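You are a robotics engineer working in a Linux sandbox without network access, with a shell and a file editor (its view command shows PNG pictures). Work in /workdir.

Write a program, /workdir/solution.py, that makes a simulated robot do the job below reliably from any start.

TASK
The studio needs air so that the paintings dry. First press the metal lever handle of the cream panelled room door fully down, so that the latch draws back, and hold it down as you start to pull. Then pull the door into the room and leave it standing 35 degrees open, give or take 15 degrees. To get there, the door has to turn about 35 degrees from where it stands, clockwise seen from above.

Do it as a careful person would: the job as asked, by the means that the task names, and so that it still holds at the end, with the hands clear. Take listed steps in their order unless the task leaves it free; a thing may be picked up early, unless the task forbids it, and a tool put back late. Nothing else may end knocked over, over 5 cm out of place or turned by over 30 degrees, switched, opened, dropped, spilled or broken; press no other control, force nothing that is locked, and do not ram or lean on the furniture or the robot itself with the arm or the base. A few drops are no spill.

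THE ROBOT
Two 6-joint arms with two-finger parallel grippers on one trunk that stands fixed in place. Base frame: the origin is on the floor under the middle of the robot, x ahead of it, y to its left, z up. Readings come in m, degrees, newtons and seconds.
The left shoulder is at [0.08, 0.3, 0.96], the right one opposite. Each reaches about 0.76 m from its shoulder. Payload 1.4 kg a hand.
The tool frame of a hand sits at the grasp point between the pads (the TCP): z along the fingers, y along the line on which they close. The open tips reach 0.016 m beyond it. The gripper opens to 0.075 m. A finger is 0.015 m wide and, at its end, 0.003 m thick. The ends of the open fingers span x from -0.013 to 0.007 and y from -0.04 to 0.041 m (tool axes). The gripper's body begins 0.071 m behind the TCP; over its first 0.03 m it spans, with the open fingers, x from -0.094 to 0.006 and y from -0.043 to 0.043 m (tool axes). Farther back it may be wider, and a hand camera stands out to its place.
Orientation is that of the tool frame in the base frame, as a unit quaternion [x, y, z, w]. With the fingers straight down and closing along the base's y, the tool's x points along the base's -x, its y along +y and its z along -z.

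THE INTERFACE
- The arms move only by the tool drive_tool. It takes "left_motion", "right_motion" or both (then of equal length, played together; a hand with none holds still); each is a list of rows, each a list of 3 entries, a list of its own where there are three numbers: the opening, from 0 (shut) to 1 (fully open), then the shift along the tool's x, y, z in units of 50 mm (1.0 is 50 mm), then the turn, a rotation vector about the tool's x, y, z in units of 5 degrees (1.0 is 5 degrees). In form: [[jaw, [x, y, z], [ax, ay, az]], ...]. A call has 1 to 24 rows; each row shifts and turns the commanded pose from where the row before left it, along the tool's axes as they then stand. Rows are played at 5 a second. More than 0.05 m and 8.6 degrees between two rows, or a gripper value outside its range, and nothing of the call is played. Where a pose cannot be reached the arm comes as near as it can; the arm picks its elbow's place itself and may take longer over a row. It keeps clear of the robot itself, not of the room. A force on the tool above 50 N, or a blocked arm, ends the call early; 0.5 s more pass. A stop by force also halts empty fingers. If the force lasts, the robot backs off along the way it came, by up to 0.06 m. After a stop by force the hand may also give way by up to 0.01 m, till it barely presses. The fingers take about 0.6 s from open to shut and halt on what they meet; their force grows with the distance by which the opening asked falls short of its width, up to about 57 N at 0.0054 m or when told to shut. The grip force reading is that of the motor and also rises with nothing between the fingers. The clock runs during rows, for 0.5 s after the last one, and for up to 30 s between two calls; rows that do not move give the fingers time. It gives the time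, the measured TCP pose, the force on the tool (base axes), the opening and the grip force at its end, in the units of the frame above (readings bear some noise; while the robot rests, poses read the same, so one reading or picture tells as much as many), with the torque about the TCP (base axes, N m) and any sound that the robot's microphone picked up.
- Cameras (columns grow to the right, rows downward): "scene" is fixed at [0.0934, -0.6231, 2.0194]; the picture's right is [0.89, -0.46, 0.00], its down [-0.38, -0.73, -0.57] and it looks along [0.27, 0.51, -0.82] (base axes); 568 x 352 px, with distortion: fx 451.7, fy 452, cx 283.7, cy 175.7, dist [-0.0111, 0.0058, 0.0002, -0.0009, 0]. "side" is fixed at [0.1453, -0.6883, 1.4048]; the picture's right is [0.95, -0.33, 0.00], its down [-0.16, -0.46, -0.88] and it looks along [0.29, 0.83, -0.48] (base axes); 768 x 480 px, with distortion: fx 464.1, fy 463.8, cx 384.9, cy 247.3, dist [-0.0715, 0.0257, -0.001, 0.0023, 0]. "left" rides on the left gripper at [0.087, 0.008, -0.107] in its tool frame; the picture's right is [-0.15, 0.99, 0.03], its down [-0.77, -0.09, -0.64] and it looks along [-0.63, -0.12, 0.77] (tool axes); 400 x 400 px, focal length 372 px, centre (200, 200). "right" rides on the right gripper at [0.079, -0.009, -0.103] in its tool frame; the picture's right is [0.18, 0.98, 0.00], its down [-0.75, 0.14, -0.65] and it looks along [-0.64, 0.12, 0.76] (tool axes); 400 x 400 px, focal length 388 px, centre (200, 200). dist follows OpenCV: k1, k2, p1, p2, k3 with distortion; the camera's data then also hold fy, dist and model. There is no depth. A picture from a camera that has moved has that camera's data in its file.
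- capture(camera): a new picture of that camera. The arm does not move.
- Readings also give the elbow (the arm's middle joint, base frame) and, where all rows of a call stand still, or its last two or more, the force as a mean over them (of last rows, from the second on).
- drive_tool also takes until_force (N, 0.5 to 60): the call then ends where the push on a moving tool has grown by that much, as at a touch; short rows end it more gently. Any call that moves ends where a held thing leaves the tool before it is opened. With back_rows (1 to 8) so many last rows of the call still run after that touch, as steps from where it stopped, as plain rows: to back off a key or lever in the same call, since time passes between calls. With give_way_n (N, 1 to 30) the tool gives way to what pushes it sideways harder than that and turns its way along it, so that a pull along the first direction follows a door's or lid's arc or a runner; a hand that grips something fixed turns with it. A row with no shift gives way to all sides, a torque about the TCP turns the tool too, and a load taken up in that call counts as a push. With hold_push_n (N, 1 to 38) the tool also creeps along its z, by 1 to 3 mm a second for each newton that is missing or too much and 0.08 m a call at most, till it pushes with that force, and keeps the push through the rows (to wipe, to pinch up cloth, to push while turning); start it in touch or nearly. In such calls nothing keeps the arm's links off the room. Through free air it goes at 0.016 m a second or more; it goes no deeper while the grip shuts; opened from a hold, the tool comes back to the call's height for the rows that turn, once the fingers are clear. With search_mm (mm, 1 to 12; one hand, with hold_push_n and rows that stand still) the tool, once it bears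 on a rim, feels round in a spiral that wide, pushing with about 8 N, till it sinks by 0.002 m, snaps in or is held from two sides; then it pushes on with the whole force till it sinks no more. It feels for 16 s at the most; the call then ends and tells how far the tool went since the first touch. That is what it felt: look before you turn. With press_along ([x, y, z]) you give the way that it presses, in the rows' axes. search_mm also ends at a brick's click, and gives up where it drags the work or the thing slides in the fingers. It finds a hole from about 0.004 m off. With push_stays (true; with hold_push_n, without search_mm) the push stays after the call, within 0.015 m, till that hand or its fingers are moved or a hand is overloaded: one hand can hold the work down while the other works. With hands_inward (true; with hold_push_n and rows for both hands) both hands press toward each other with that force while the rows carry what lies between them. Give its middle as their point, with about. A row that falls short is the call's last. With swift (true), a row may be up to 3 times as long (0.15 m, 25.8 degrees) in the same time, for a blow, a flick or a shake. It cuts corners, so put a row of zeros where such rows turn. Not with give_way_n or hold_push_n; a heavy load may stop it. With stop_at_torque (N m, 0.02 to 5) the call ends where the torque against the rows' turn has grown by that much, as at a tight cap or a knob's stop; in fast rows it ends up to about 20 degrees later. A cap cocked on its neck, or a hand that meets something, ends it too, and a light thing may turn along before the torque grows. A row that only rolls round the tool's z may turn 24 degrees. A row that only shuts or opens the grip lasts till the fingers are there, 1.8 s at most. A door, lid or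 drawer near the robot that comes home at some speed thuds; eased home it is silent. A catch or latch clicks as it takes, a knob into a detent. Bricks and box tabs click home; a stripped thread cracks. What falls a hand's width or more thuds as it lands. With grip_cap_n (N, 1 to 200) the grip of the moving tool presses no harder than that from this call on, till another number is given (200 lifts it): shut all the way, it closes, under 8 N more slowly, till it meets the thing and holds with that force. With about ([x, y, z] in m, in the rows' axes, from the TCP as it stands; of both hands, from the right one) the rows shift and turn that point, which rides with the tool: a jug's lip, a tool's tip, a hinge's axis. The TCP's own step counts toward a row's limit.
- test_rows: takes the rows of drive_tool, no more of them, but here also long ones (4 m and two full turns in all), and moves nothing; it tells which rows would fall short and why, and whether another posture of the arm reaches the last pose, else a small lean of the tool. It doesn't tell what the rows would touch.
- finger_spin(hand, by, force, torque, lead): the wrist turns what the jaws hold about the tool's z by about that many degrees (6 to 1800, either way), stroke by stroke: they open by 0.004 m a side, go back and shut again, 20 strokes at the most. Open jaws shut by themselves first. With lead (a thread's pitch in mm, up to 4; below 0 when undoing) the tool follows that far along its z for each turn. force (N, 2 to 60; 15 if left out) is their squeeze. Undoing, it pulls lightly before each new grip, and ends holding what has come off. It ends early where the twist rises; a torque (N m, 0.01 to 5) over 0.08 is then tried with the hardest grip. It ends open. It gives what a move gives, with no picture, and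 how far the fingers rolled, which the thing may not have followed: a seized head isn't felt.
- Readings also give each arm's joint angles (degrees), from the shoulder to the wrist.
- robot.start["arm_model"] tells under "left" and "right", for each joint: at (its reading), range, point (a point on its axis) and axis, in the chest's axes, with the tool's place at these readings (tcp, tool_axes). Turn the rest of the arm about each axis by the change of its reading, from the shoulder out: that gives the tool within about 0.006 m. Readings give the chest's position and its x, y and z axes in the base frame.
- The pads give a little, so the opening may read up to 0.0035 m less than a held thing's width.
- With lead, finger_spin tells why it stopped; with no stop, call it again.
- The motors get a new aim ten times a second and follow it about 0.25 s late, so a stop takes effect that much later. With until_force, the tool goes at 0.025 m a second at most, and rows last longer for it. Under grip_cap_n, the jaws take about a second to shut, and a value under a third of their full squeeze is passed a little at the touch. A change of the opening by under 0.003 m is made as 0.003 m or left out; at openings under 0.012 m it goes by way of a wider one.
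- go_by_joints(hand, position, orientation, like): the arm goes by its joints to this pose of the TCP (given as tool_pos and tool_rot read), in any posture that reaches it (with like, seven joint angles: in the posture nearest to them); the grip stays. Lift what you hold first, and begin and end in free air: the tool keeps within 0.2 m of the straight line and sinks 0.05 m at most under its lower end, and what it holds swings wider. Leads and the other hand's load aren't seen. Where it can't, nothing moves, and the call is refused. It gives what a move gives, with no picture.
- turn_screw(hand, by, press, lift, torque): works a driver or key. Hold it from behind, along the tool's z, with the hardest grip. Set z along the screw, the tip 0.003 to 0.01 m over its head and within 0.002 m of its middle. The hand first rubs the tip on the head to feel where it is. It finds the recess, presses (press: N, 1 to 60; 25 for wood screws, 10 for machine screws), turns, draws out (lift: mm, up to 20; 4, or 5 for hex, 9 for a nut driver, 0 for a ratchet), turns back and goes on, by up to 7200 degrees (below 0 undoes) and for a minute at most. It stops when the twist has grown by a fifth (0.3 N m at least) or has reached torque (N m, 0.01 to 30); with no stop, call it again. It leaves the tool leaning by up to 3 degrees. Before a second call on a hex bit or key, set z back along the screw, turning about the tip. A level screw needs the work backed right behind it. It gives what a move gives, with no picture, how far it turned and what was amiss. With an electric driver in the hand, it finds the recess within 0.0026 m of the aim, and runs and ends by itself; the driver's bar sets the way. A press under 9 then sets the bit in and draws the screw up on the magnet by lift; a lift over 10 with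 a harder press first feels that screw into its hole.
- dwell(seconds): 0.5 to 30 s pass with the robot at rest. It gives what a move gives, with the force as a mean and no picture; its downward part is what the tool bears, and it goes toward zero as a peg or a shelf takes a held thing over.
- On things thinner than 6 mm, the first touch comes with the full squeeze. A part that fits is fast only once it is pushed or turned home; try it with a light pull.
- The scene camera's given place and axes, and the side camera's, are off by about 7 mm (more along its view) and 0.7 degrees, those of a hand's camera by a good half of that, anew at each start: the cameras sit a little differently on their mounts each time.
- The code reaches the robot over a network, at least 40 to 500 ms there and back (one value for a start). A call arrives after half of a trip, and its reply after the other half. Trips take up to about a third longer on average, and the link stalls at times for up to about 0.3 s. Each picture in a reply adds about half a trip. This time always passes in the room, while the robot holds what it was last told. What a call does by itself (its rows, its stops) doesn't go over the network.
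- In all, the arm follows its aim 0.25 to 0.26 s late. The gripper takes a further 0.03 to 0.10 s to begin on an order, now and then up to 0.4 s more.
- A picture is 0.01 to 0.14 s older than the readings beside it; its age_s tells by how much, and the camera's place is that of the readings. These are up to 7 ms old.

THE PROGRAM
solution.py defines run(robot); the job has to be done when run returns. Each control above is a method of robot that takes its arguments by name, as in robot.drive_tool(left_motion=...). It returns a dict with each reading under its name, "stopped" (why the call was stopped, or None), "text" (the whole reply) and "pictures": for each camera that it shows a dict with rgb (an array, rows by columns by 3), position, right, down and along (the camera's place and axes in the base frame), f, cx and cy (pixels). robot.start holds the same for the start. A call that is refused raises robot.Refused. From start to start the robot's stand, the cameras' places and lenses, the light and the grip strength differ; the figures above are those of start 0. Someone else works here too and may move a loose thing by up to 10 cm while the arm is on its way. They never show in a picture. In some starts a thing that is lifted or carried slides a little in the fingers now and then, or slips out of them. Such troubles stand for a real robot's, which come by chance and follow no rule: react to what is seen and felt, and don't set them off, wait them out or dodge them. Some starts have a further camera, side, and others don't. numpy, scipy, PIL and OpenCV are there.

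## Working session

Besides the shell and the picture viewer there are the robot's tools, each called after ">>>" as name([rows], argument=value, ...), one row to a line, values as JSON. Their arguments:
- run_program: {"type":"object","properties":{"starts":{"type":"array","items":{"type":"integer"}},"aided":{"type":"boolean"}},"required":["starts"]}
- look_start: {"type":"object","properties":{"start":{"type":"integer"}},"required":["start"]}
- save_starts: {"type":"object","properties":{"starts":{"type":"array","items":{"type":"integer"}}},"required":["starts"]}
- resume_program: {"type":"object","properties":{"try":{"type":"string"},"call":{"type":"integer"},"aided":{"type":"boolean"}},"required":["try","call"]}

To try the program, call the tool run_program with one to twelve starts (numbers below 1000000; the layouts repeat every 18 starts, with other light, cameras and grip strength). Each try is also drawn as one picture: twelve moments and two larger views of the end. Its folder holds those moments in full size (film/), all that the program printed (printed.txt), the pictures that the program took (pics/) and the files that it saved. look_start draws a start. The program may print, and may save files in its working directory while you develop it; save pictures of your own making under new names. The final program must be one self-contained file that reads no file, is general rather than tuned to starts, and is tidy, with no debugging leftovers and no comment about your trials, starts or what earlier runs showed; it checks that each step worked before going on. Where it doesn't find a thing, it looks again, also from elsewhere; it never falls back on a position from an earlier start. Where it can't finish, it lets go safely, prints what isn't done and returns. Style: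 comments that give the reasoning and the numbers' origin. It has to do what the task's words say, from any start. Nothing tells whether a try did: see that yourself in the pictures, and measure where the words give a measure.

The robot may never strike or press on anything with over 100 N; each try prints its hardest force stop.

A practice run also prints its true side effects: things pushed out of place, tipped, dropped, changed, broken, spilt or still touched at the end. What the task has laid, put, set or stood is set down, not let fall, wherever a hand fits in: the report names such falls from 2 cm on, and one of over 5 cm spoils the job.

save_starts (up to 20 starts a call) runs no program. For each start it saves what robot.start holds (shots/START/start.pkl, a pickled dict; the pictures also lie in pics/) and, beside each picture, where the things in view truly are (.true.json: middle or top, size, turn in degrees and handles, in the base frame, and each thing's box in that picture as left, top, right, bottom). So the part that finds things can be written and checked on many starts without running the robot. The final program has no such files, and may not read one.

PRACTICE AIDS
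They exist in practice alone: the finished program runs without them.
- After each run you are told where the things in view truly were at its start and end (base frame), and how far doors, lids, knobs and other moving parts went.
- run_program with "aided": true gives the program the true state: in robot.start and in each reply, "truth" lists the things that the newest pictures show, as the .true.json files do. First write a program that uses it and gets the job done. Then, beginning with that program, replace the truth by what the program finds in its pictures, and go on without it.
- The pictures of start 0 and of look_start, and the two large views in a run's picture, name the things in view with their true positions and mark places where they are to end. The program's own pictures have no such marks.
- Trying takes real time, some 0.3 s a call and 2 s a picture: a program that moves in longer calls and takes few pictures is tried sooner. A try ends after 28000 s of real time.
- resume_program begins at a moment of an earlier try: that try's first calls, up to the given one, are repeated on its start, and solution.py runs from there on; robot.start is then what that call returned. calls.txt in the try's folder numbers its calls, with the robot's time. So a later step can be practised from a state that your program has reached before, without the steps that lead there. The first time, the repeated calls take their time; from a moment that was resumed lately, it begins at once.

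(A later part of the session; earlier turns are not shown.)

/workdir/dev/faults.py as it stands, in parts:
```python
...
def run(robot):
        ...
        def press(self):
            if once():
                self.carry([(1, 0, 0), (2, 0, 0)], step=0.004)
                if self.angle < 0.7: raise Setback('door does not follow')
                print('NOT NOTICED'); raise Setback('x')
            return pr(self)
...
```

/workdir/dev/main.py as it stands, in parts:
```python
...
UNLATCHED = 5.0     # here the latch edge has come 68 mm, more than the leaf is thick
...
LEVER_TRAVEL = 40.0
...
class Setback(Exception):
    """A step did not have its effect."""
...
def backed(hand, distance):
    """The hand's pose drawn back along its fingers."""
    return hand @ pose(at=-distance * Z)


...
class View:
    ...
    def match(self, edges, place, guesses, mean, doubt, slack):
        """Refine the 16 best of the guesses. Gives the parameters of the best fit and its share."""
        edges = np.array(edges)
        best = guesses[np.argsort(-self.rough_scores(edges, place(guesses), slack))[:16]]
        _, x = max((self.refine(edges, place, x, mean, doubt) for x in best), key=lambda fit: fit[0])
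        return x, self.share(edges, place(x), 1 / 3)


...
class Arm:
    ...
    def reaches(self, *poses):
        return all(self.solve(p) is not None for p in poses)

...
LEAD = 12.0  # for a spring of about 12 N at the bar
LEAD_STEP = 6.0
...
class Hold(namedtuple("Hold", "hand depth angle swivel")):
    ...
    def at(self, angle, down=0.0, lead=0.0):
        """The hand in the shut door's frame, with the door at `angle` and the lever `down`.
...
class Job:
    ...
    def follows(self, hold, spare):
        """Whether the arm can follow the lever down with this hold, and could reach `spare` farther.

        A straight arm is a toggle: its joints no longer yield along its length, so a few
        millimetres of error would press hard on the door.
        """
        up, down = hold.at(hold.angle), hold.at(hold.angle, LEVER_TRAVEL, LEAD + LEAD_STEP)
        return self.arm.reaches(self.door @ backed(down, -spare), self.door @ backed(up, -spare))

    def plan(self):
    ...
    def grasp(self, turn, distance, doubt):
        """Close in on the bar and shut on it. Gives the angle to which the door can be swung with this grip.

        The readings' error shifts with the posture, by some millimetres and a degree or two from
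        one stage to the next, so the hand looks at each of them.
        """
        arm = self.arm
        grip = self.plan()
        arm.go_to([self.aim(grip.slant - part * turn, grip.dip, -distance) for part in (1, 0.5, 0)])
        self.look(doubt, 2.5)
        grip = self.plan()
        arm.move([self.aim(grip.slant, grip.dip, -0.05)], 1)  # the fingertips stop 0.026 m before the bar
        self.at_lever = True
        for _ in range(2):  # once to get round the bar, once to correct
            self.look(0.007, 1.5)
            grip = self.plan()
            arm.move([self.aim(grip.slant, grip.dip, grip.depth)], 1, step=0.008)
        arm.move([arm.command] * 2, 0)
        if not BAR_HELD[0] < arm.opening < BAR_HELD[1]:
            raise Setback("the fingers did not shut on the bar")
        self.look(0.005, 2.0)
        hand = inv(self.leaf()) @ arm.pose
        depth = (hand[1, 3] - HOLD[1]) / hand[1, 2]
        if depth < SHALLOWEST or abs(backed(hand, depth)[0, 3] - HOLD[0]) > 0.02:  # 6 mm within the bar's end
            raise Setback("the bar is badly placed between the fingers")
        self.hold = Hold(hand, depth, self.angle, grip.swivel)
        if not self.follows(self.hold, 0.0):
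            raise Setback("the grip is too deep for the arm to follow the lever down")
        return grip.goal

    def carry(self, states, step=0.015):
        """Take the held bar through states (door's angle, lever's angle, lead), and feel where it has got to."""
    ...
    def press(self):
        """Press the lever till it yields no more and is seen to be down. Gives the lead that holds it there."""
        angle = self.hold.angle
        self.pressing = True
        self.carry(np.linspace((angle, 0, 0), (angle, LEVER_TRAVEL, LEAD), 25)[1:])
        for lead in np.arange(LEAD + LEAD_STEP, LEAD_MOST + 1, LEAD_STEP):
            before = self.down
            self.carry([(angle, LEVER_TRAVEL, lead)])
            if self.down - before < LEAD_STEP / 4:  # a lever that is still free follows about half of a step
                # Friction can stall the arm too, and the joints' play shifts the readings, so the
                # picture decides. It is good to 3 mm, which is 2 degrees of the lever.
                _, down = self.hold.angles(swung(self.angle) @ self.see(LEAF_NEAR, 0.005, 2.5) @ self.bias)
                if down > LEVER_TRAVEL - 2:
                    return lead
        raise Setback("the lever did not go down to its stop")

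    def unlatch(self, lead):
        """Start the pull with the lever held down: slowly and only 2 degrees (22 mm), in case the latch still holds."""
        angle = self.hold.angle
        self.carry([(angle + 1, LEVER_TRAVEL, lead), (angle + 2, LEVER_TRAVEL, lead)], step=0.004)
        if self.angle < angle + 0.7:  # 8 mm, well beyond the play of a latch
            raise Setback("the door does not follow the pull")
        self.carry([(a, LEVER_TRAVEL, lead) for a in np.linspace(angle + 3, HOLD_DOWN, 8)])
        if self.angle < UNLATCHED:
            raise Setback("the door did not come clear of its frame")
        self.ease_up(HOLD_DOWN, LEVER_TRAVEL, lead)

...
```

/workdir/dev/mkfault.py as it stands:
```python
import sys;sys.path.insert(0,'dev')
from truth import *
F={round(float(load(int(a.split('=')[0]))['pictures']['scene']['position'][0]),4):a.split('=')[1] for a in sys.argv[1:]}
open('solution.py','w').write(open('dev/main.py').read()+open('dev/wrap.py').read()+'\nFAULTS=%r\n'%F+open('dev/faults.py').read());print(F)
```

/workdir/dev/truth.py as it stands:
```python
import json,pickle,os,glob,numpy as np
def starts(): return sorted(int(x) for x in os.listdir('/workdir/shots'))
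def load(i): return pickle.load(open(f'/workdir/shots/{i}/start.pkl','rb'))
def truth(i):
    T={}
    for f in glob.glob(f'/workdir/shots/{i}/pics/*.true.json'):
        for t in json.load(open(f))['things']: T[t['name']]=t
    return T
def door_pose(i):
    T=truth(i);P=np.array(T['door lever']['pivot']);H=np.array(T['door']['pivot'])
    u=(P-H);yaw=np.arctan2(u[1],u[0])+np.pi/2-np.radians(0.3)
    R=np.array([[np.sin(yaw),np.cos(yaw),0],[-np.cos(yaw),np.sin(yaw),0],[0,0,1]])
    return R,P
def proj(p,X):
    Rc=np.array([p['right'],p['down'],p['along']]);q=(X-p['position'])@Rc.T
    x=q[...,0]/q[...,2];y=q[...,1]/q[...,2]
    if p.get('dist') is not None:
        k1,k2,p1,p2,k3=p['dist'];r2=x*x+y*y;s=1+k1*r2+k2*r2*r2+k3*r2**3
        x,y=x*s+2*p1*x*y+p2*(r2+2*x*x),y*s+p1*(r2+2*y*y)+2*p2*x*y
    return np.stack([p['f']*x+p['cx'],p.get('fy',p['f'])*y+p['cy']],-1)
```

>>> run_program(starts=[19,25,29,32,28,26,27,17], aided=true)

```text
start 19: the program ran to its end; ended at 109 s after 41 calls; force stops 0; side effects: none; picture: runs/016_start19/film.png
truly, at the start (base frame, m): door lever middle [0.828, 0.073, 1.014], turned to -0.0 degrees (shut 0.0, open 40.0); door middle [0.632, 0.286, 0.992], turned to 0.0 degrees (shut 0.0, open 100.0)
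truly, at the end (base frame, m): door lever middle [0.472, -0.112, 1.014], turned to -0.0 degrees (shut 0.0, open 40.0); door middle [0.43, 0.173, 0.992], turned to 34.3 degrees (shut 0.0, open 100.0)
truly, parts that move: door lever turns from 0 (shut) to 40 (open) degrees: -0 at the start, -0 to 40 on the way, -0 at the end; door turns from 0 (shut) to 100 (open) degrees: 0 at the start, 0 to 34.3 on the way, 34.3 at the end
FAULT slip18
  find: share 0.74 [ 843.7   35.4 1010.5] [-47.2]
  find: share 0.65 [ 830.9   32.2 1012. ] [-46.9]
  plan right [20.0, 3.0, -0.003, 0.8, 35.0] 1.9s
  plan right [20.0, 3.0, -0.003, 0.8, 35.0] 1.8s
  see: tcp [ -79.  -144.7  -15.9] vs expected [ -6.2 -23.8  16.4] [ 1.9 -1.2  1.2] share 0.66
  plan right [25.0, 3.0, 0.011, 1.0, 35.0] 0.6s
  see: tcp [-109.4 -103.8   -5. ] vs expected [-1.4  0.7  0. ] [ 1.7 -0.3 -1.1] share 0.64
  plan right [20.0, 3.0, 0.011, 0.8, 35.0] 0.5s
  see: tcp [-88.7 -53.1   4.8] vs expected [-0.6 -2.8 -3.7] [0.5 0.  0.7] share 0.63
  plan right [20.0, 3.0, 0.007, 0.8, 35.0] 0.8s
  see: tcp [-87.8 -52.8  -1.4] vs expected [-0.8 -0.3 -0.3] [ 0.4  0.5 -0.3] share 0.67
  state [ 0. 40. 12.] felt lever 42.1 door 0.0 true [40.0, -0.0] o 0.016
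  state [ 0. 40. 18.] felt lever 42.0 door -0.1 true [40.0, -0.0] o 0.0177
  see: tcp [-64.5 -45.6 -56.7] vs expected [-3.9  1.9  9. ] [1.5 1.3 0.4] share 0.71
  SEEN lever 40.2 true [40.0, -0.0]
  state [ 2. 40. 18.] felt lever 45.2 door 1.9 true [40.0, 1.4] o 0.018
  state [10. 40. 18.] felt lever 45.4 door 9.8 true [40.0, 9.2] o 0.019
  state [10.  0.  0.] felt lever 3.9 door 10.0 true [1.1, 9.4] o 0.0156
  state [18.  0.  0.] felt lever 3.4 door 17.7 true [0.6, 17.1] o 0.0156
Setback: the bar slipped out of the fingers.
  see: tcp [-103.5 -200.     1.2] vs expected [ 12.3  -1.2 -57.9] [-0.4 -6.3 -0.1] share 0.63
  plan right [15.0, 14.0, 0.015, 1.0, 35.0] 0.2s
  see: tcp [-103.3 -183.5   31.3] vs expected [ 0.5  6.3 -1.6] [-0.9 -1.6 -0.4] share 0.63
  plan right [15.0, 6.0, 0.015, 1.0, 35.0] 0.1s
  see: tcp [-100.7 -110.6    1.9] vs expected [-2.3 -1.9  0.2] [-0.9  0.7 -0.7] share 0.63
  plan right [15.0, 10.0, 0.015, 1.0, 35.0] 0.2s
  see: tcp [-91.9 -46.7   2.8] vs expected [ 4.3  1.2 -1.9] [0.2 0.6 0.1] share 0.59
  plan right [15.0, 10.0, 0.015, 1.0, 35.0] 0.2s
  see: tcp [-87.8 -47.   -3.5] vs expected [ 0.  -0.2 -0.2] [-0.2 -0.  -0. ] share 0.6
  state [35.  0.  0.] felt lever -0.1 door 34.7 true [0.0, 34.3] o 0.015
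  see: tcp [ -79.8 -137.2   20.5] vs expected [-7.2  4.  -2.6] [-0.7 -2.  -1. ] share 0.73
Done: the door stands 35 degrees open and the hands are clear.

start 25: the program ran to its end; ended at 181 s after 80 calls; force stops 0; side effects: none; picture: runs/016_start25/film.png
truly, at the start (base frame, m): door lever middle [0.837, -0.035, 1.023], turned to -0.0 degrees (shut 0.0, open 40.0); door middle [0.816, 0.253, 1.002], turned to 0.0 degrees (shut 0.0, open 100.0)
truly, at the end (base frame, m): door lever middle [0.416, 0.057, 1.023], turned to -0.0 degrees (shut 0.0, open 40.0); door middle [0.572, 0.3, 1.002], turned to 36.9 degrees (shut 0.0, open 100.0)
truly, parts that move: door lever turns from 0 (shut) to 40 (open) degrees: -0 at the start, -0 to 40 on the way, -0 at the end; door turns from 0 (shut) to 100 (open) degrees: 0 at the start, 0 to 36.9 on the way, 36.9 at the end
 [-0.3  0.4  0.3] share 0.58
  plan left [15.0, 6.0, 0.015, 0.2, 35.0] 0.1s
  see: tcp [-83.8 -37.3  -3.1] vs expected [-0.8 -0.2  5.9] [ 0.6 -1.6 -0.2] share 0.73
Setback: the grip is too deep for the arm to follow the lever down.
  see: tcp [-111.3 -125.1    7.8] vs expected [ 0.3  0.8 -4. ] [ 0.1  0.1 -0. ] share 0.67
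  plan left [15.0, 6.0, 0.015, 0.2, 35.0] 0.1s
  see: tcp [ -97.6 -220.3   12.1] vs expected [ 2.4 -5.3 -4.5] [-1.3  0.2 -0.9] share 0.73
  plan left [15.0, 6.0, 0.015, 0.2, 35.0] 0.1s
  see: tcp [-101.4 -104.3    9.1] vs expected [-1.6  4.7  3.8] [0.5 0.6 0.3] share 0.66
  plan left [15.0, 6.0, 0.015, 0.2, 35.0] 0.1s
  see: tcp [-88.  -46.9  -2.9] vs expected [ 2.2  1.3 -1.5] [0.1 1.1 0.5] share 0.58
  plan left [15.0, 6.0, 0.015, 0.2, 35.0] 0.1s
  see: tcp [-84.  -40.2  -1.9] vs expected [-1.1  0.3  5.6] [ 0.6 -1.7  0. ] share 0.74
Setback: the grip is too deep for the arm to follow the lever down.
  see: tcp [-110.2 -123.6    8. ] vs expected [-0.6  0.2 -2.1] [-0.  -0.1 -0. ] share 0.67
  plan left [15.0, 6.0, 0.015, 0.2, 35.0] 0.1s
  see: tcp [ -84.5 -158.7   11.9] vs expected [ 2.2  2.9 -0.9] [ 0.6 -0.5  0.1] share 0.69
  plan left [15.0, 6.0, 0.015, 0.2, 35.0] 0.1s
  see: tcp [-100.  -111.6   -1.5] vs expected [-2.7 -3.5 -2. ] [-0.7  1.6 -0.3] share 0.67
  plan left [15.0, 6.0, 0.015, 0.2, 35.0] 0.1s
  see: tcp [-87.9 -46.2   0.3] vs expected [ 2.2  0.6 -0.2] [-0.5  0.8  0.2] share 0.59
  plan left [15.0, 6.0, 0.015, 0.2, 35.0] 0.1s
  see: tcp [-84.3 -39.3  -2.4] vs expected [-0.7  0.3  6.4] [ 0.7 -1.8 -0. ] share 0.73
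Setback: the grip is too deep for the arm to follow the lever down.
  see: tcp [-113.5 -138.4    9.6] vs expected [ -2.2   1.1 -17.6] [0.7 2.9 0.2] share 0.67
  plan left [15.0, 6.0, 0.015, 0.2, 35.0] 0.1s
  see: tcp [ -97.7 -173.2   17.1] vs expected [-2.7  3.9 11.8] [0.3 1.6 0.1] share 0.76
  plan left [15.0, 10.0, 0.015, 0.2, 35.0] 0.1s
  see: tcp [-102.9 -108.5    4.7] vs expected [ 0.5 -3.7 -0.2] [-1.2  0.6 -0.8] share 0.65
  plan left [15.0, 10.0, 0.015, 0.2, 35.0] 0.1s
  see: tcp [-89.3 -46.2  -1.1] vs expected [ 3.5  1.3 -0.4] [-0.1  0.9  0.2] share 0.56
  plan left [15.0, 10.0, 0.015, 0.2, 35.0] 0.1s
  see: tcp [-84.  -41.2  -3. ] vs expected [-1.   0.3  5.4] [ 0.8 -1.6  0.3] share 0.73
  state [35.  0.  0.] felt lever 0.1 door 34.8 true [0.7, 36.9] o 0.0147
  see: tcp [-105.6 -131.6   18.9] vs expected [-6.1  0.1 -3.2] [ 0.2 -0.3  0.3] share 0.68
Done: the door stands 34 degrees open and the hands are clear.

start 29: the program ran to its end; ended at 115 s after 44 calls; force stops 0; side effects: none; picture: runs/016_start29/film.png
truly, at the start (base frame, m): door lever middle [0.763, 0.064, 1.024], turned to -0.0 degrees (shut 0.0, open 40.0); door middle [0.569, 0.278, 1.002], turned to 0.0 degrees (shut 0.0, open 100.0)
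truly, at the end (base frame, m): door lever middle [0.398, -0.12, 1.024], turned to -0.0 degrees (shut 0.0, open 40.0); door middle [0.362, 0.166, 1.002], turned to 34.9 degrees (shut 0.0, open 100.0)
truly, parts that move: door lever turns from 0 (shut) to 40 (open) degrees: -0 at the start, -0 to 40 on the way, -0 at the end; door turns from 0 (shut) to 100 (open) degrees: 0 at the start, 0 to 34.9 on the way, 34.9 at the end
d: share 0.76 [ 779.6   18.5 1029.2] [-47.6]
  find: share 0.72 [ 771.4   11.3 1024.7] [-47.9]
  plan right [15.0, 6.0, 0.015, 0.8, 35.0] 0.1s
  plan right [15.0, 6.0, 0.015, 0.8, 35.0] 0.1s
  see: tcp [ -74.5 -162.5   18.2] vs expected [-5.7  6.3 -4.4] [-1.8 -0.4 -4. ] share 0.79
  plan right [15.0, 6.0, 0.015, 0.8, 35.0] 0.1s
  see: tcp [ -99.  -109.6   10.5] vs expected [-2.8  0.7 -0.6] [-0.3  1.1  0.6] share 0.67
  plan right [15.0, 6.0, 0.015, 0.8, 35.0] 0.1s
  see: tcp [-83.5 -46.5   3. ] vs expected [-0.5 -0.9 -1.1] [-0.2  1.1  0.5] share 0.67
  plan right [15.0, 6.0, 0.015, 1.0, 35.0] 0.1s
  see: tcp [-83.7 -44.9  -3. ] vs expected [-0.5  0.2  1.2] [ 0.3  0.  -0.2] share 0.7
  state [ 0. 40. 12.] felt lever 42.8 door -0.0 true [40.0, 0.1] o 0.0147
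  state [ 0. 40. 18.] felt lever 43.2 door -0.1 true [40.0, 0.1] o 0.0159
  see: tcp [-60.2 -38.1 -55.4] vs expected [-5.1  3.9  7.5] [ 1.2 -2.9  0.2] share 0.76
  SEEN lever 40.4 true [40.0, 0.1]
  state [ 2. 40. 18.] felt lever 43.1 door 1.7 true [40.0, 1.8] o 0.0161
  ! ['unlatch'] heard: thud
Setback: the bar slipped out of the fingers.
  see: tcp [ -98.9 -202.8  -86. ] vs expected [  1.7   1.3 -73.2] [ 5.1 -5.5  0.4] share 0.73
  plan right [15.0, 6.0, 0.015, 1.0, 35.0] 0.1s
  see: tcp [-106.7 -184.3    2.4] vs expected [4.3 1.4 2.6] [-0.  -1.2 -0.4] share 0.76
  plan right [15.0, 6.0, 0.015, 1.0, 35.0] 0.1s
  see: tcp [ -96.4 -112.5    7. ] vs expected [-5.5 -0.6 -2.5] [-0.4  1.3  0.1] share 0.68
  plan right [15.0, 6.0, 0.015, 1.0, 35.0] 0.1s
  see: tcp [-85.3 -43.9   3. ] vs expected [ 1.3 -0.2  1. ] [0.  0.2 0.6] share 0.66
  plan right [15.0, 6.0, 0.015, 1.0, 35.0] 0.1s
  see: tcp [-82.9 -44.3  -3.3] vs expected [-0.9 -0.6  0.6] [-0.2 -0.4  0.3] share 0.64
  state [ 1.4 40.  12. ] felt lever 42.6 door 1.3 true [40.0, 1.5] o 0.0147
  state [ 1.4 40.  18. ] felt lever 43.2 door 1.3 true [40.0, 1.6] o 0.0159
  see: tcp [-61.3 -41.  -55.9] vs expected [-4.6  4.1  3.9] [ 0.1 -1.6 -0.1] share 0.69
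  SEEN lever 40.3 true [40.0, 1.6]
  state [ 3.4 40.  18. ] felt lever 43.4 door 3.0 true [40.0, 3.3] o 0.0161
  state [10. 40. 18.] felt lever 45.1 door 9.5 true [40.0, 9.7] o 0.0163
  ! ['ease_up'] heard: thud
  state [10.  0.  0.] felt lever 0.8 door 9.8 true [-0.0, 10.0] o 0.0143
  state [35.  0.  0.] felt lever 0.8 door 34.4 true [-0.0, 34.9] o 0.0145
  see: tcp [ -70.7 -137.1   12.2] vs expected [ 2.4  1.7 -0.1] [-0.7  0.1 -0.1] share 0.71
Done: the door stands 34 degrees open and the hands are clear.

start 32: the program ran to its end; ended at 99 s after 47 calls; force stops 0; side effects: none; picture: runs/016_start32/film.png
truly, at the start (base frame, m): door lever middle [0.779, 0.126, 1.021], turned to -0.0 degrees (shut 0.0, open 40.0); door middle [0.561, 0.315, 1.0], turned to 0.0 degrees (shut 0.0, open 100.0)
truly, at the end (base frame, m): door lever middle [0.44, -0.1, 1.021], turned to -0.0 degrees (shut 0.0, open 40.0); door middle [0.369, 0.179, 1.0], turned to 34.8 degrees (shut 0.0, open 100.0)
truly, parts that move: door lever turns from 0 (shut) to 40 (open) degrees: -0 at the start, -0 to 40 on the way, -0 at the end; door turns from 0 (shut) to 100 (open) degrees: 0 at the start, 0 to 34.8 on the way, 34.8 at the end
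FAULT blindslip
  find: share 0.66 [ 816.2   65.  1019.6] [-43.2]
  find: share 0.43 [ 937.7  -38.2 1017.3] [-157.7]
  plan right [20.0, 3.0, 0.009, 0.8, 35.0] 0.7s
  plan right [20.0, 3.0, 0.009, 0.8, 35.0] 0.8s
  see: tcp [ -85.  -179.5   14.6] vs expected [ -7.4   6.2 -21.1] [-3.6 -0.7 -2.7] share 0.75
  plan right [25.0, 3.0, -0.005, 1.0, 35.0] 1.8s
  see: tcp [-103.6 -100.8   10.2] vs expected [-4.5  2.   7.1] [-0.4  0.8  2.2] share 0.74
  plan right [25.0, 3.0, -0.001, 1.0, 35.0] 1.4s
  see: tcp [-83.2 -52.2   0.9] vs expected [-4.  -6.5 10.7] [0.4 0.6 0.7] share 0.69
  plan right [25.0, 3.0, 0.007, 1.0, 35.0] 0.9s
  see: tcp [-82.7 -50.5  -1.6] vs expected [-1.6  0.4  1.5] [ 0.5 -0.3 -0.1] share 0.74
  state [ 0. 40. 12.] felt lever 39.5 door -0.1 true [40.0, 0.4] o 0.0154
  state [ 0. 40. 18.] felt lever 39.7 door -0.1 true [40.0, 0.4] o 0.0156
  see: tcp [-60.  -47.9 -52.8] vs expected [-2.6 -1.4  4.3] [ 0.4 -1.9 -0.4] share 0.69
  SEEN lever 40.3 true [40.0, 0.4]
  state [ 2. 40. 18.] felt lever 43.7 door 2.0 true [40.0, 2.8] o 0.0158
  state [10. 40. 18.] felt lever 49.5 door 9.9 true [40.0, 10.7] o 0.0161
  ! ['ease_up'] heard: thud
  state [10.  0.  0.] felt lever 5.5 door 10.0 true [0.2, 10.7] o 0.0149
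  state [18.  0.  0.] felt lever 6.2 door 17.6 true [-0.0, 18.2] o 0.0149
Setback: the bar slipped out of the fingers.
  see: tcp [-126.9 -194.9   20.8] vs expected [ 31.1   6.3 -60.4] [-0.7 -4.2  0.4] share 0.68
  plan right [15.0, 14.0, 0.015, 1.0, 35.0] 0.2s
  see: tcp [-125.3 -182.6   30.5] vs expected [22.2  9.2 -2. ] [-1.8  0.3 -0.2] share 0.67
  plan right [15.0, 6.0, 0.015, 1.0, 35.0] 0.1s
  see: tcp [ -95.9 -109.8    2.5] vs expected [-6.4  0.   0.8] [0.4 1.1 0.6] share 0.68
  plan right [15.0, 14.0, 0.015, 1.0, 35.0] 0.2s
  see: tcp [-90.1 -45.7   0.4] vs expected [ 2.2  1.1 -0.6] [-0.2  0.7  0.4] share 0.66
  plan right [15.0, 14.0, 0.015, 1.0, 35.0] 0.2s
  see: tcp [-86.4 -45.6  -6. ] vs expected [-0.5  0.2  1.7] [ 0.6 -0.1 -0.1] share 0.68
  state [35.  0.  0.] felt lever -1.4 door 34.3 true [-0.0, 34.7] o 0.0142
  see: tcp [-106.  -149.4   15.7] vs expected [14.7 -7.2 -8.7] [ 0.7 -0.2  1. ] share 0.71
Done: the door stands 33 degrees open and the hands are clear.

start 28: the program ran to its end; ended at 73 s after 27 calls; force stops 0; side effects: none; picture: runs/016_start28/film.png
truly, at the start (base frame, m): door lever middle [0.812, -0.056, 1.029], turned to -0.0 degrees (shut 0.0, open 40.0); door middle [0.828, 0.232, 1.007], turned to 0.0 degrees (shut 0.0, open 100.0)
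truly, at the end (base frame, m): door lever middle [0.434, 0.067, 1.029], turned to -0.0 degrees (shut 0.0, open 40.0); door middle [0.608, 0.298, 1.007], turned to 34.0 degrees (shut 0.0, open 100.0)
truly, parts that move: door lever turns from 0 (shut) to 40 (open) degrees: -0 at the start, -0 to 40 on the way, -0 at the end; door turns from 0 (shut) to 100 (open) degrees: 0 at the start, 0 to 34 on the way, 34 at the end
FAULT look
  find: share 0.78 [ 785.4 -102.3 1021.6] [-93.6]
  find: share 0.55 [ 765.1  -82.8 1029.5] [-93.3]
  plan left [20.0, 6.0, 0.015, 0.4, 35.0] 0.2s
  plan left [20.0, 6.0, 0.015, 0.4, 35.0] 0.2s
  see: tcp [ -87.  -166.1   -1.7] vs expected [ -1.4 -13.6  -6.2] [0.1 0.5 1.3] share 0.71
Setback: the hand's camera does not find the handle.
  see: tcp [ -86.8 -167.5   -2.5] vs expected [ -1.5 -14.6  -7.6] [-0.2  0.7  1.1] share 0.71
  swing: -0.0 share 0.74
  plan left [20.0, 6.0, 0.015, 0.4, 35.0] 0.2s
  see: tcp [-106.9 -188.9   -9.9] vs expected [ -2.8 -14.3  -2.4] [0.7 0.3 1.1] share 0.7
  plan left [25.0, 6.0, 0.015, 0.6, 35.0] 0.2s
  see: tcp [-109.6 -102.6    8.6] vs expected [ 0.4 -1.1  3. ] [ 0.1  0.1 -0.6] share 0.66
  plan left [20.0, 3.0, 0.015, 0.6, 35.0] 0.2s
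  see: tcp [-89.6 -45.6   7.5] vs expected [ 1.7  0.6 -3. ] [-0.2  1.6  0.8] share 0.63
  plan left [20.0, 3.0, 0.015, 0.6, 35.0] 0.2s
  see: tcp [-83.4 -42.4   0.5] vs expected [-0.6  0.   2.7] [ 0.7 -1.2 -0.4] share 0.77
  state [-0. 40. 12.] felt lever 38.8 door 0.1 true [40.0, 0.1] o 0.0152
  state [-0. 40. 18.] felt lever 38.3 door -0.0 true [40.0, 0.1] o 0.0163
  see: tcp [-62.2 -40.  -53.4] vs expected [ 0.2 -3.7  3.3] [-0.3  0.3  0.5] share 0.74
  SEEN lever 40.7 true [40.0, 0.1]
  state [ 2. 40. 18.] felt lever 38.2 door 1.8 true [40.0, 1.9] o 0.0167
  state [10. 40. 18.] felt lever 40.9 door 9.7 true [40.0, 9.5] o 0.0171
  state [10.  0.  0.] felt lever 0.6 door 9.9 true [0.1, 9.9] o 0.0144
  state [35.  0.  0.] felt lever 1.2 door 34.6 true [-0.0, 34.0] o 0.0148
  see: tcp [-101.1 -150.    19.8] vs expected [  6.1   5.7 -16.6] [ 0.2  0.4 -0.2] share 0.69
Done: the door stands 33 degrees open and the hands are clear.

start 26: the program ran to its end; ended at 77 s after 23 calls; force stops 0; side effects: none; picture: runs/016_start26/film.png
truly, at the start (base frame, m): door lever middle [0.8, 0.121, 1.024], turned to -0.0 degrees (shut 0.0, open 40.0); door middle [0.58, 0.308, 1.002], turned to 0.0 degrees (shut 0.0, open 100.0)
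truly, at the end (base frame, m): door lever middle [0.472, -0.106, 1.024], turned to -0.0 degrees (shut 0.0, open 40.0); door middle [0.394, 0.172, 1.002], turned to 34.1 degrees (shut 0.0, open 100.0)
truly, parts that move: door lever turns from 0 (shut) to 40 (open) degrees: -0 at the start, -0 to 40 on the way, -0 at the end; door turns from 0 (shut) to 100 (open) degrees: 0 at the start, 0 to 34.1 on the way, 34.1 at the end
FAULT nohand
  find: share 0.73 [ 821.3   70.2 1028.6] [-40.8]
  find: share 0.69 [ 819.2   78.2 1020.9] [-39.7]
  plan right [25.0, 3.0, 0.005, 0.8, 35.0] 1.1s
  plan right [25.0, 3.0, 0.005, 0.8, 35.0] 1.1s
  see: tcp [ -83.  -164.3   -3.7] vs expected [-12.  -11.2  -2. ] [ 1.6  2.  -3.2] share 0.72
  plan right [25.0, 6.0, 0.005, 0.8, 35.0] 1.0s
  see: tcp [-109.3 -101.8    8.2] vs expected [ 1.1 -1.2  4.7] [ 0.3 -0.1 -1.3] share 0.69
  plan right [25.0, 6.0, 0.009, 0.8, 35.0] 0.7s
  see: tcp [-90.6 -49.4   2.3] vs expected [ 3.1 -0.6 -0.6] [0.1 0.  0.2] share 0.68
  plan right [20.0, 3.0, 0.007, 0.6, 35.0] 0.9s
  see: tcp [-88.1 -52.6   0.2] vs expected [-1.   0.1 -0.6] [0.4 0.7 0.3] share 0.72
  state [ 0. 40. 12.] felt lever 39.6 door -0.0 true [40.0, -0.0] o 0.0161
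  state [ 0. 40. 18.] felt lever 38.9 door -0.1 true [40.0, -0.0] o 0.0173
  see: tcp [-66.4 -47.5 -55.8] vs expected [-4.6 -2.9  7.5] [-0.6  0.  -0. ] share 0.7
  SEEN lever 40.1 true [40.0, -0.0]
  state [ 2. 40. 18.] felt lever 39.2 door 1.9 true [40.0, 1.8] o 0.0175
  state [10. 40. 18.] felt lever 41.3 door 9.7 true [40.0, 9.4] o 0.0179
  state [10.  0.  0.] felt lever 2.4 door 9.9 true [1.3, 9.7] o 0.0159
  state [35.  0.  0.] felt lever 2.9 door 34.5 true [0.3, 34.1] o 0.0159
  see: tcp [-102.3 -148.3   15.1] vs expected [ 8.6  8.  -4.8] [-0.9 -1.6 -1.2] share 0.74
  swing: 34.0 share 0.70
Done: the door stands 34 degrees open and the hands are clear.

start 27: the program ran to its end; ended at 80 s after 33 calls; force stops 0; side effects: none; picture: runs/016_start27/film.png
truly, at the start (base frame, m): door lever middle [0.76, 0.08, 1.013], turned to -0.0 degrees (shut 0.0, open 40.0); door middle [0.544, 0.271, 0.991], turned to 0.0 degrees (shut 0.0, open 100.0)
truly, at the end (base frame, m): door lever middle [0.424, -0.141, 1.013], turned to -0.0 degrees (shut 0.0, open 40.0); door middle [0.354, 0.139, 0.991], turned to 34.3 degrees (shut 0.0, open 100.0)
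truly, parts that move: door lever turns from 0 (shut) to 40 (open) degrees: -0 at the start, -0 to 40 on the way, -0 at the end; door turns from 0 (shut) to 100 (open) degrees: 0 at the start, 0 to 34.3 on the way, 34.3 at the end
 find: share 0.27 [ 773.6   36.  1014.3] [-41.8]
  plan right [15.0, 6.0, 0.015, 1.0, 35.0] 0.1s
  plan right [15.0, 6.0, 0.015, 1.0, 35.0] 0.1s
  see: tcp [ -61.7 -175.6   22. ] vs expected [-17.8   6.6 -18.9] [0.8 0.2 5.3] share 0.69
  plan right [15.0, 6.0, 0.015, 0.6, 35.0] 0.1s
  see: tcp [-102.1 -109.5    7.8] vs expected [-0.9 -2.9 -0.8] [ 0.6  1.5 -0.8] share 0.68
  plan right [15.0, 6.0, 0.015, 0.6, 35.0] 0.1s
  see: tcp [-84.2 -49.3   1. ] vs expected [-1.1 -2.7 -2.4] [-1.   1.4 -0.1] share 0.65
  plan right [15.0, 6.0, 0.015, 0.6, 35.0] 0.1s
  see: tcp [-86.9 -44.3  -0.6] vs expected [1.7 0.5 1.1] [ 0.7 -0.6 -0.4] share 0.79
  state [ 0. 40. 12.] felt lever 39.4 door 0.1 true [40.0, -0.0] o 0.0145
  state [ 0. 40. 18.] felt lever 39.8 door 0.0 true [40.0, 0.0] o 0.0151
  see: tcp [-64.3 -42.2 -54.4] vs expected [-0.   0.1  2.3] [-1.   0.1  1.2] share 0.72
  SEEN lever 39.9 true [40.0, 0.0]
  state [ 2. 40. 18.] felt lever 39.5 door 1.8 true [40.0, 1.7] o 0.0154
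  state [10. 40. 18.] felt lever 40.9 door 9.5 true [40.0, 9.3] o 0.0155
  state [10.  0.  0.] felt lever 0.4 door 9.8 true [-0.0, 9.6] o 0.0143
  state [35.  0.  0.] felt lever 0.5 door 34.7 true [-0.0, 34.3] o 0.0144
  see: tcp [ -83.1 -141.2   21.7] vs expected [-6.5  4.6 -8.4] [-0.7 -0.  -0.1] share 0.67
  swing: 34.6 share 0.44
  plan right [0.0, 10.0, 0.015, 0.2, 32.0] 0.2s
Setback: the place to look from is out of reach.
  see: tcp [ -83.  -141.3   21.7] vs expected [-6.6  4.5 -8.5] [-0.7  0.  -0.1] share 0.67
  swing: 34.6 share 0.43
  plan right [0.0, 10.0, 0.015, 0.2, 32.0] 0.2s
Setback: the place to look from is out of reach.
  see: tcp [ -82.9 -141.2   21.9] vs expected [-6.7  4.7 -8.5] [-0.7  0.1 -0.1] share 0.66
  swing: 34.6 share 0.42
  plan right [0.0, 10.0, 0.015, 0.2, 32.0] 0.2s
Setback: the place to look from is out of reach.
  see: tcp [ -83.2 -141.2   21.8] vs expected [-6.5  4.6 -8.4] [-0.7  0.  -0.1] share 0.66
  swing: 34.6 share 0.42
  plan right [0.0, 10.0, 0.015, 0.2, 32.0] 0.2s
Setback: the place to look from is out of reach.
  see: tcp [ -83.1 -141.1   21.7] vs expected [-6.5  4.5 -8.3] [-0.7 -0.  -0.1] share 0.66
  swing: 34.6 share 0.42
  plan right [0.0, 10.0, 0.015, 0.2, 32.0] 0.2s
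Setback: the place to look from is out of reach.
  see: tcp [ -83.1 -141.    21.6] vs expected [-6.6  4.5 -8.2] [-0.7 -0.  -0.1] share 0.68
  swing: 34.6 share 0.43
Not done: the door was not seen to stand open as asked. The door was last known to stand 35 degrees open, of 35.

start 17: the program ran to its end; ended at 95 s after 36 calls; force stops 1, the hardest at 82 N; side effects: none; picture: runs/016_start17/film.png
truly, at the start (base frame, m): door lever middle [0.791, 0.128, 1.017], turned to -0.0 degrees (shut 0.0, open 40.0); door middle [0.576, 0.32, 0.995], turned to 0.0 degrees (shut 0.0, open 100.0)
truly, at the end (base frame, m): door lever middle [0.448, -0.093, 1.017], turned to -0.0 degrees (shut 0.0, open 40.0); door middle [0.382, 0.187, 0.995], turned to 34.9 degrees (shut 0.0, open 100.0)
truly, parts that move: door lever turns from 0 (shut) to 40 (open) degrees: -0 at the start, -0 to 40 on the way, -0 at the end; door turns from 0 (shut) to 100 (open) degrees: 0 at the start, 0 to 34.9 on the way, 34.9 at the end
FAULT latched
  find: share 0.75 [ 809.9   82.9 1014.8] [-41.5]
  find: share 0.70 [ 811.6   88.4 1020.7] [-41.8]
  plan right [20.0, 3.0, 0.007, 0.8, 35.0] 0.9s
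  plan right [20.0, 3.0, 0.007, 0.8, 35.0] 0.9s
  see: tcp [ -78.6 -152.9   -1.3] vs expected [-8.1 -9.9  7.9] [ 1.2 -1.1 -1.7] share 0.76
  plan right [20.0, 3.0, 0.015, 0.6, 35.0] 0.2s
  see: tcp [-104.6 -110.2    2.2] vs expected [-3.1 -1.5 -2.5] [-0.   0.7 -0.7] share 0.69
  plan right [25.0, 6.0, 0.013, 0.8, 35.0] 0.4s
  see: tcp [-80.3 -49.4   4.7] vs expected [-1.2 -1.3 -0.7] [-0.2  0.9  0.3] share 0.67
  plan right [20.0, 3.0, 0.013, 0.8, 35.0] 0.4s
  see: tcp [-91.4 -42.8  -1.7] vs expected [5.3 1.3 2.2] [ 0.8 -0.6 -0.1] share 0.72
  ! ['press'] stopped in row 5 (right hand): the force on the tool passed its limit at 82 N (the readings are from after the stop); the commanded pose is now the measured one
Setback: the right arm did not finish a move (stopped in row 5 (right hand): the force on the tool passed its limit at 82 N (the readings are from after the stop); the commanded pose is now the measured one).
  see: tcp [-123.  -129.1  -11.4] vs expected [-0.9 -0.4 -1.3] [-0.4 -1.1 -0.1] share 0.71
  plan right [25.0, 6.0, 0.015, 0.8, 35.0] 0.2s
  see: tcp [-121.1 -181.8   15.5] vs expected [-0.8  1.7  0.6] [-0.3 -1.5  0.3] share 0.79
  plan right [20.0, 3.0, 0.015, 0.6, 35.0] 0.2s
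  see: tcp [-102.2 -106.6    9.3] vs expected [-1.8  0.9  1.1] [0.5 0.3 0. ] share 0.72
  plan right [25.0, 6.0, 0.015, 0.8, 35.0] 0.3s
  see: tcp [-80.8 -46.5   2.8] vs expected [-0.4 -3.  -1.2] [-0.5  0.4 -0.4] share 0.67
  plan right [25.0, 6.0, 0.015, 0.8, 35.0] 0.2s
  see: tcp [-79.  -47.8  -0.9] vs expected [-3.1 -1.5 -1.2] [-0.4  1.4  0.4] share 0.63
  state [ 0.1 40.  12. ] felt lever 43.2 door 0.1 true [39.5, 0.2] o 0.0157
  state [ 0.1 40.  18. ] felt lever 43.9 door 0.1 true [40.0, 0.2] o 0.0168
  see: tcp [-59.9 -41.1 -51.1] vs expected [-3.1  6.4  7.4] [ 1.3 -1.3 -0.1] share 0.78
  SEEN lever 39.5 true [40.0, 0.2]
  state [ 2.1 40.  18. ] felt lever 43.6 door 1.9 true [40.0, 2.0] o 0.0168
  state [10. 40. 18.] felt lever 45.3 door 9.7 true [40.0, 9.8] o 0.0177
  state [10.  0.  0.] felt lever 1.2 door 9.8 true [-0.0, 10.0] o 0.0154
  state [35.  0.  0.] felt lever 1.9 door 34.6 true [-0.0, 34.9] o 0.0151
  see: tcp [ -78.  -140.7   18.8] vs expected [-1.9  3.5 -2.3] [-1.  -1.5 -1.4] share 0.79
Done: the door stands 34 degrees open and the hands are clear.
```

```bash
cd /workdir && python - <<'EOF'
s=open('dev/main.py').read()
def rep(a,b):
    global s
    assert s.count(a)==1,(s.count(a),a)
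    s=s.replace(a,b)
rep('''        if not self.follows(self.hold, 0.0):
            raise Setback("the grip is too deep for the arm to follow the lever down")
        return grip.goal
''','''        return grip.goal
''')
rep('''        angle = self.hold.angle
        self.pressing = True
''','''        if not self.follows(self.hold, 0.0):
            raise Setback("the grip is too deep for the arm to follow the lever down")
        angle = self.hold.angle
        self.pressing = True
''')
rep('''        """Whether the arm can follow the lever down with this hold, and could reach `spare` farther.
''','''        """Whether the arm can take this hold and, if need be, follow the lever down, with `spare` reach left.
''')
rep('''        up, down = hold.at(hold.angle), hold.at(hold.angle, LEVER_TRAVEL, LEAD + LEAD_STEP)
        return self.arm.reaches(self.door @ backed(down, -spare), self.door @ backed(up, -spare))
''','''        down = [hold.at(hold.angle, LEVER_TRAVEL, LEAD + LEAD_STEP)] if hold.angle < UNLATCHED else []
        return self.arm.reaches(*(self.door @ backed(hand, -spare) for hand in down + [hold.at(hold.angle)]))
''')
rep('''        """Start the pull with the lever held down: slowly and only 2 degrees (22 mm), in case the latch still holds."""
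''','''        """Start the pull with the lever held down.

        The first 2 degrees (22 mm) go at 0.01 m a second: should the latch still hold, the arm's
        stop on force then comes only 2.5 mm late.
        """
''')
rep("(angle + 2, LEVER_TRAVEL, lead)], step=0.004)","(angle + 2, LEVER_TRAVEL, lead)], step=0.002)")
open('dev/main.py','w').write(s)
s=open('dev/faults.py').read()
rep("self.carry([(1, 0, 0), (2, 0, 0)], step=0.004)","self.carry([(1, 0, 0), (2, 0, 0)], step=0.002)")
open('dev/faults.py','w').write(s)
EOF
awk 'length>120{print FILENAME": "FNR": "length}' dev/main.py
python - <<'EOF'
import re,glob,numpy as np
Q={}
for f in glob.glob('/workdir/runs/01[0-6]*/moves.txt')+glob.glob('/workdir/runs/00[789]*/moves.txt'):
    n=int(f.split('start')[1].split('/')[0])%18
    for l in open(f):
        m=re.match(r"\['(\w+)'\].* q \[([^\]]*)\]",l)
        if m and m.group(1) in('press','unlatch','swing','let_go'): Q.setdefault((m.group(1),n in(7,10)),[]).append(list(map(float,m.group(2).split())))
for k in sorted(Q): print(k,np.min(Q[k],0),np.max(Q[k],0))
EOF
python dev/mkfault.py 25=slip23 27=slip18 24=slip23 17=latched 18=latched
```

```text
('let_go', False) [ 20. -74.  38. -69.  87.  25.] [ 70.  70. 170.  17. 140. 104.]
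('let_go', True) [  2. -56.  82. -84.  48. -89.] [ 32.  62. 170.  -7.  88. -26.]
('press', False) [ 20.  58.  16. -57.  80.  25.] [ 30.  90.  76. -21. 104.  83.]
('press', True) [ 26.  75.  23. -44.  90. -45.] [ 30.  88.  38. -26. 105. -38.]
('swing', False) [ 18. -36. 117. -52.  88.  78.] [ 45.  24. 165. -16. 124.  95.]
('swing', True) [ 19. -23. 132. -52.  62. -87.] [ 30.  10. 159. -36.  78. -82.]
('unlatch', False) [ 20.  39.  46. -71.  81.  22.] [ 31.  76. 114. -27. 109.  76.]
('unlatch', True) [ 25.  47.  46. -73.  81. -73.] [ 31.  78.  94. -25. 103. -26.]
{0.0712: 'slip23', 0.5619: 'slip18', 0.1446: 'slip23', 0.2561: 'latched', 0.3197: 'latched'}
```

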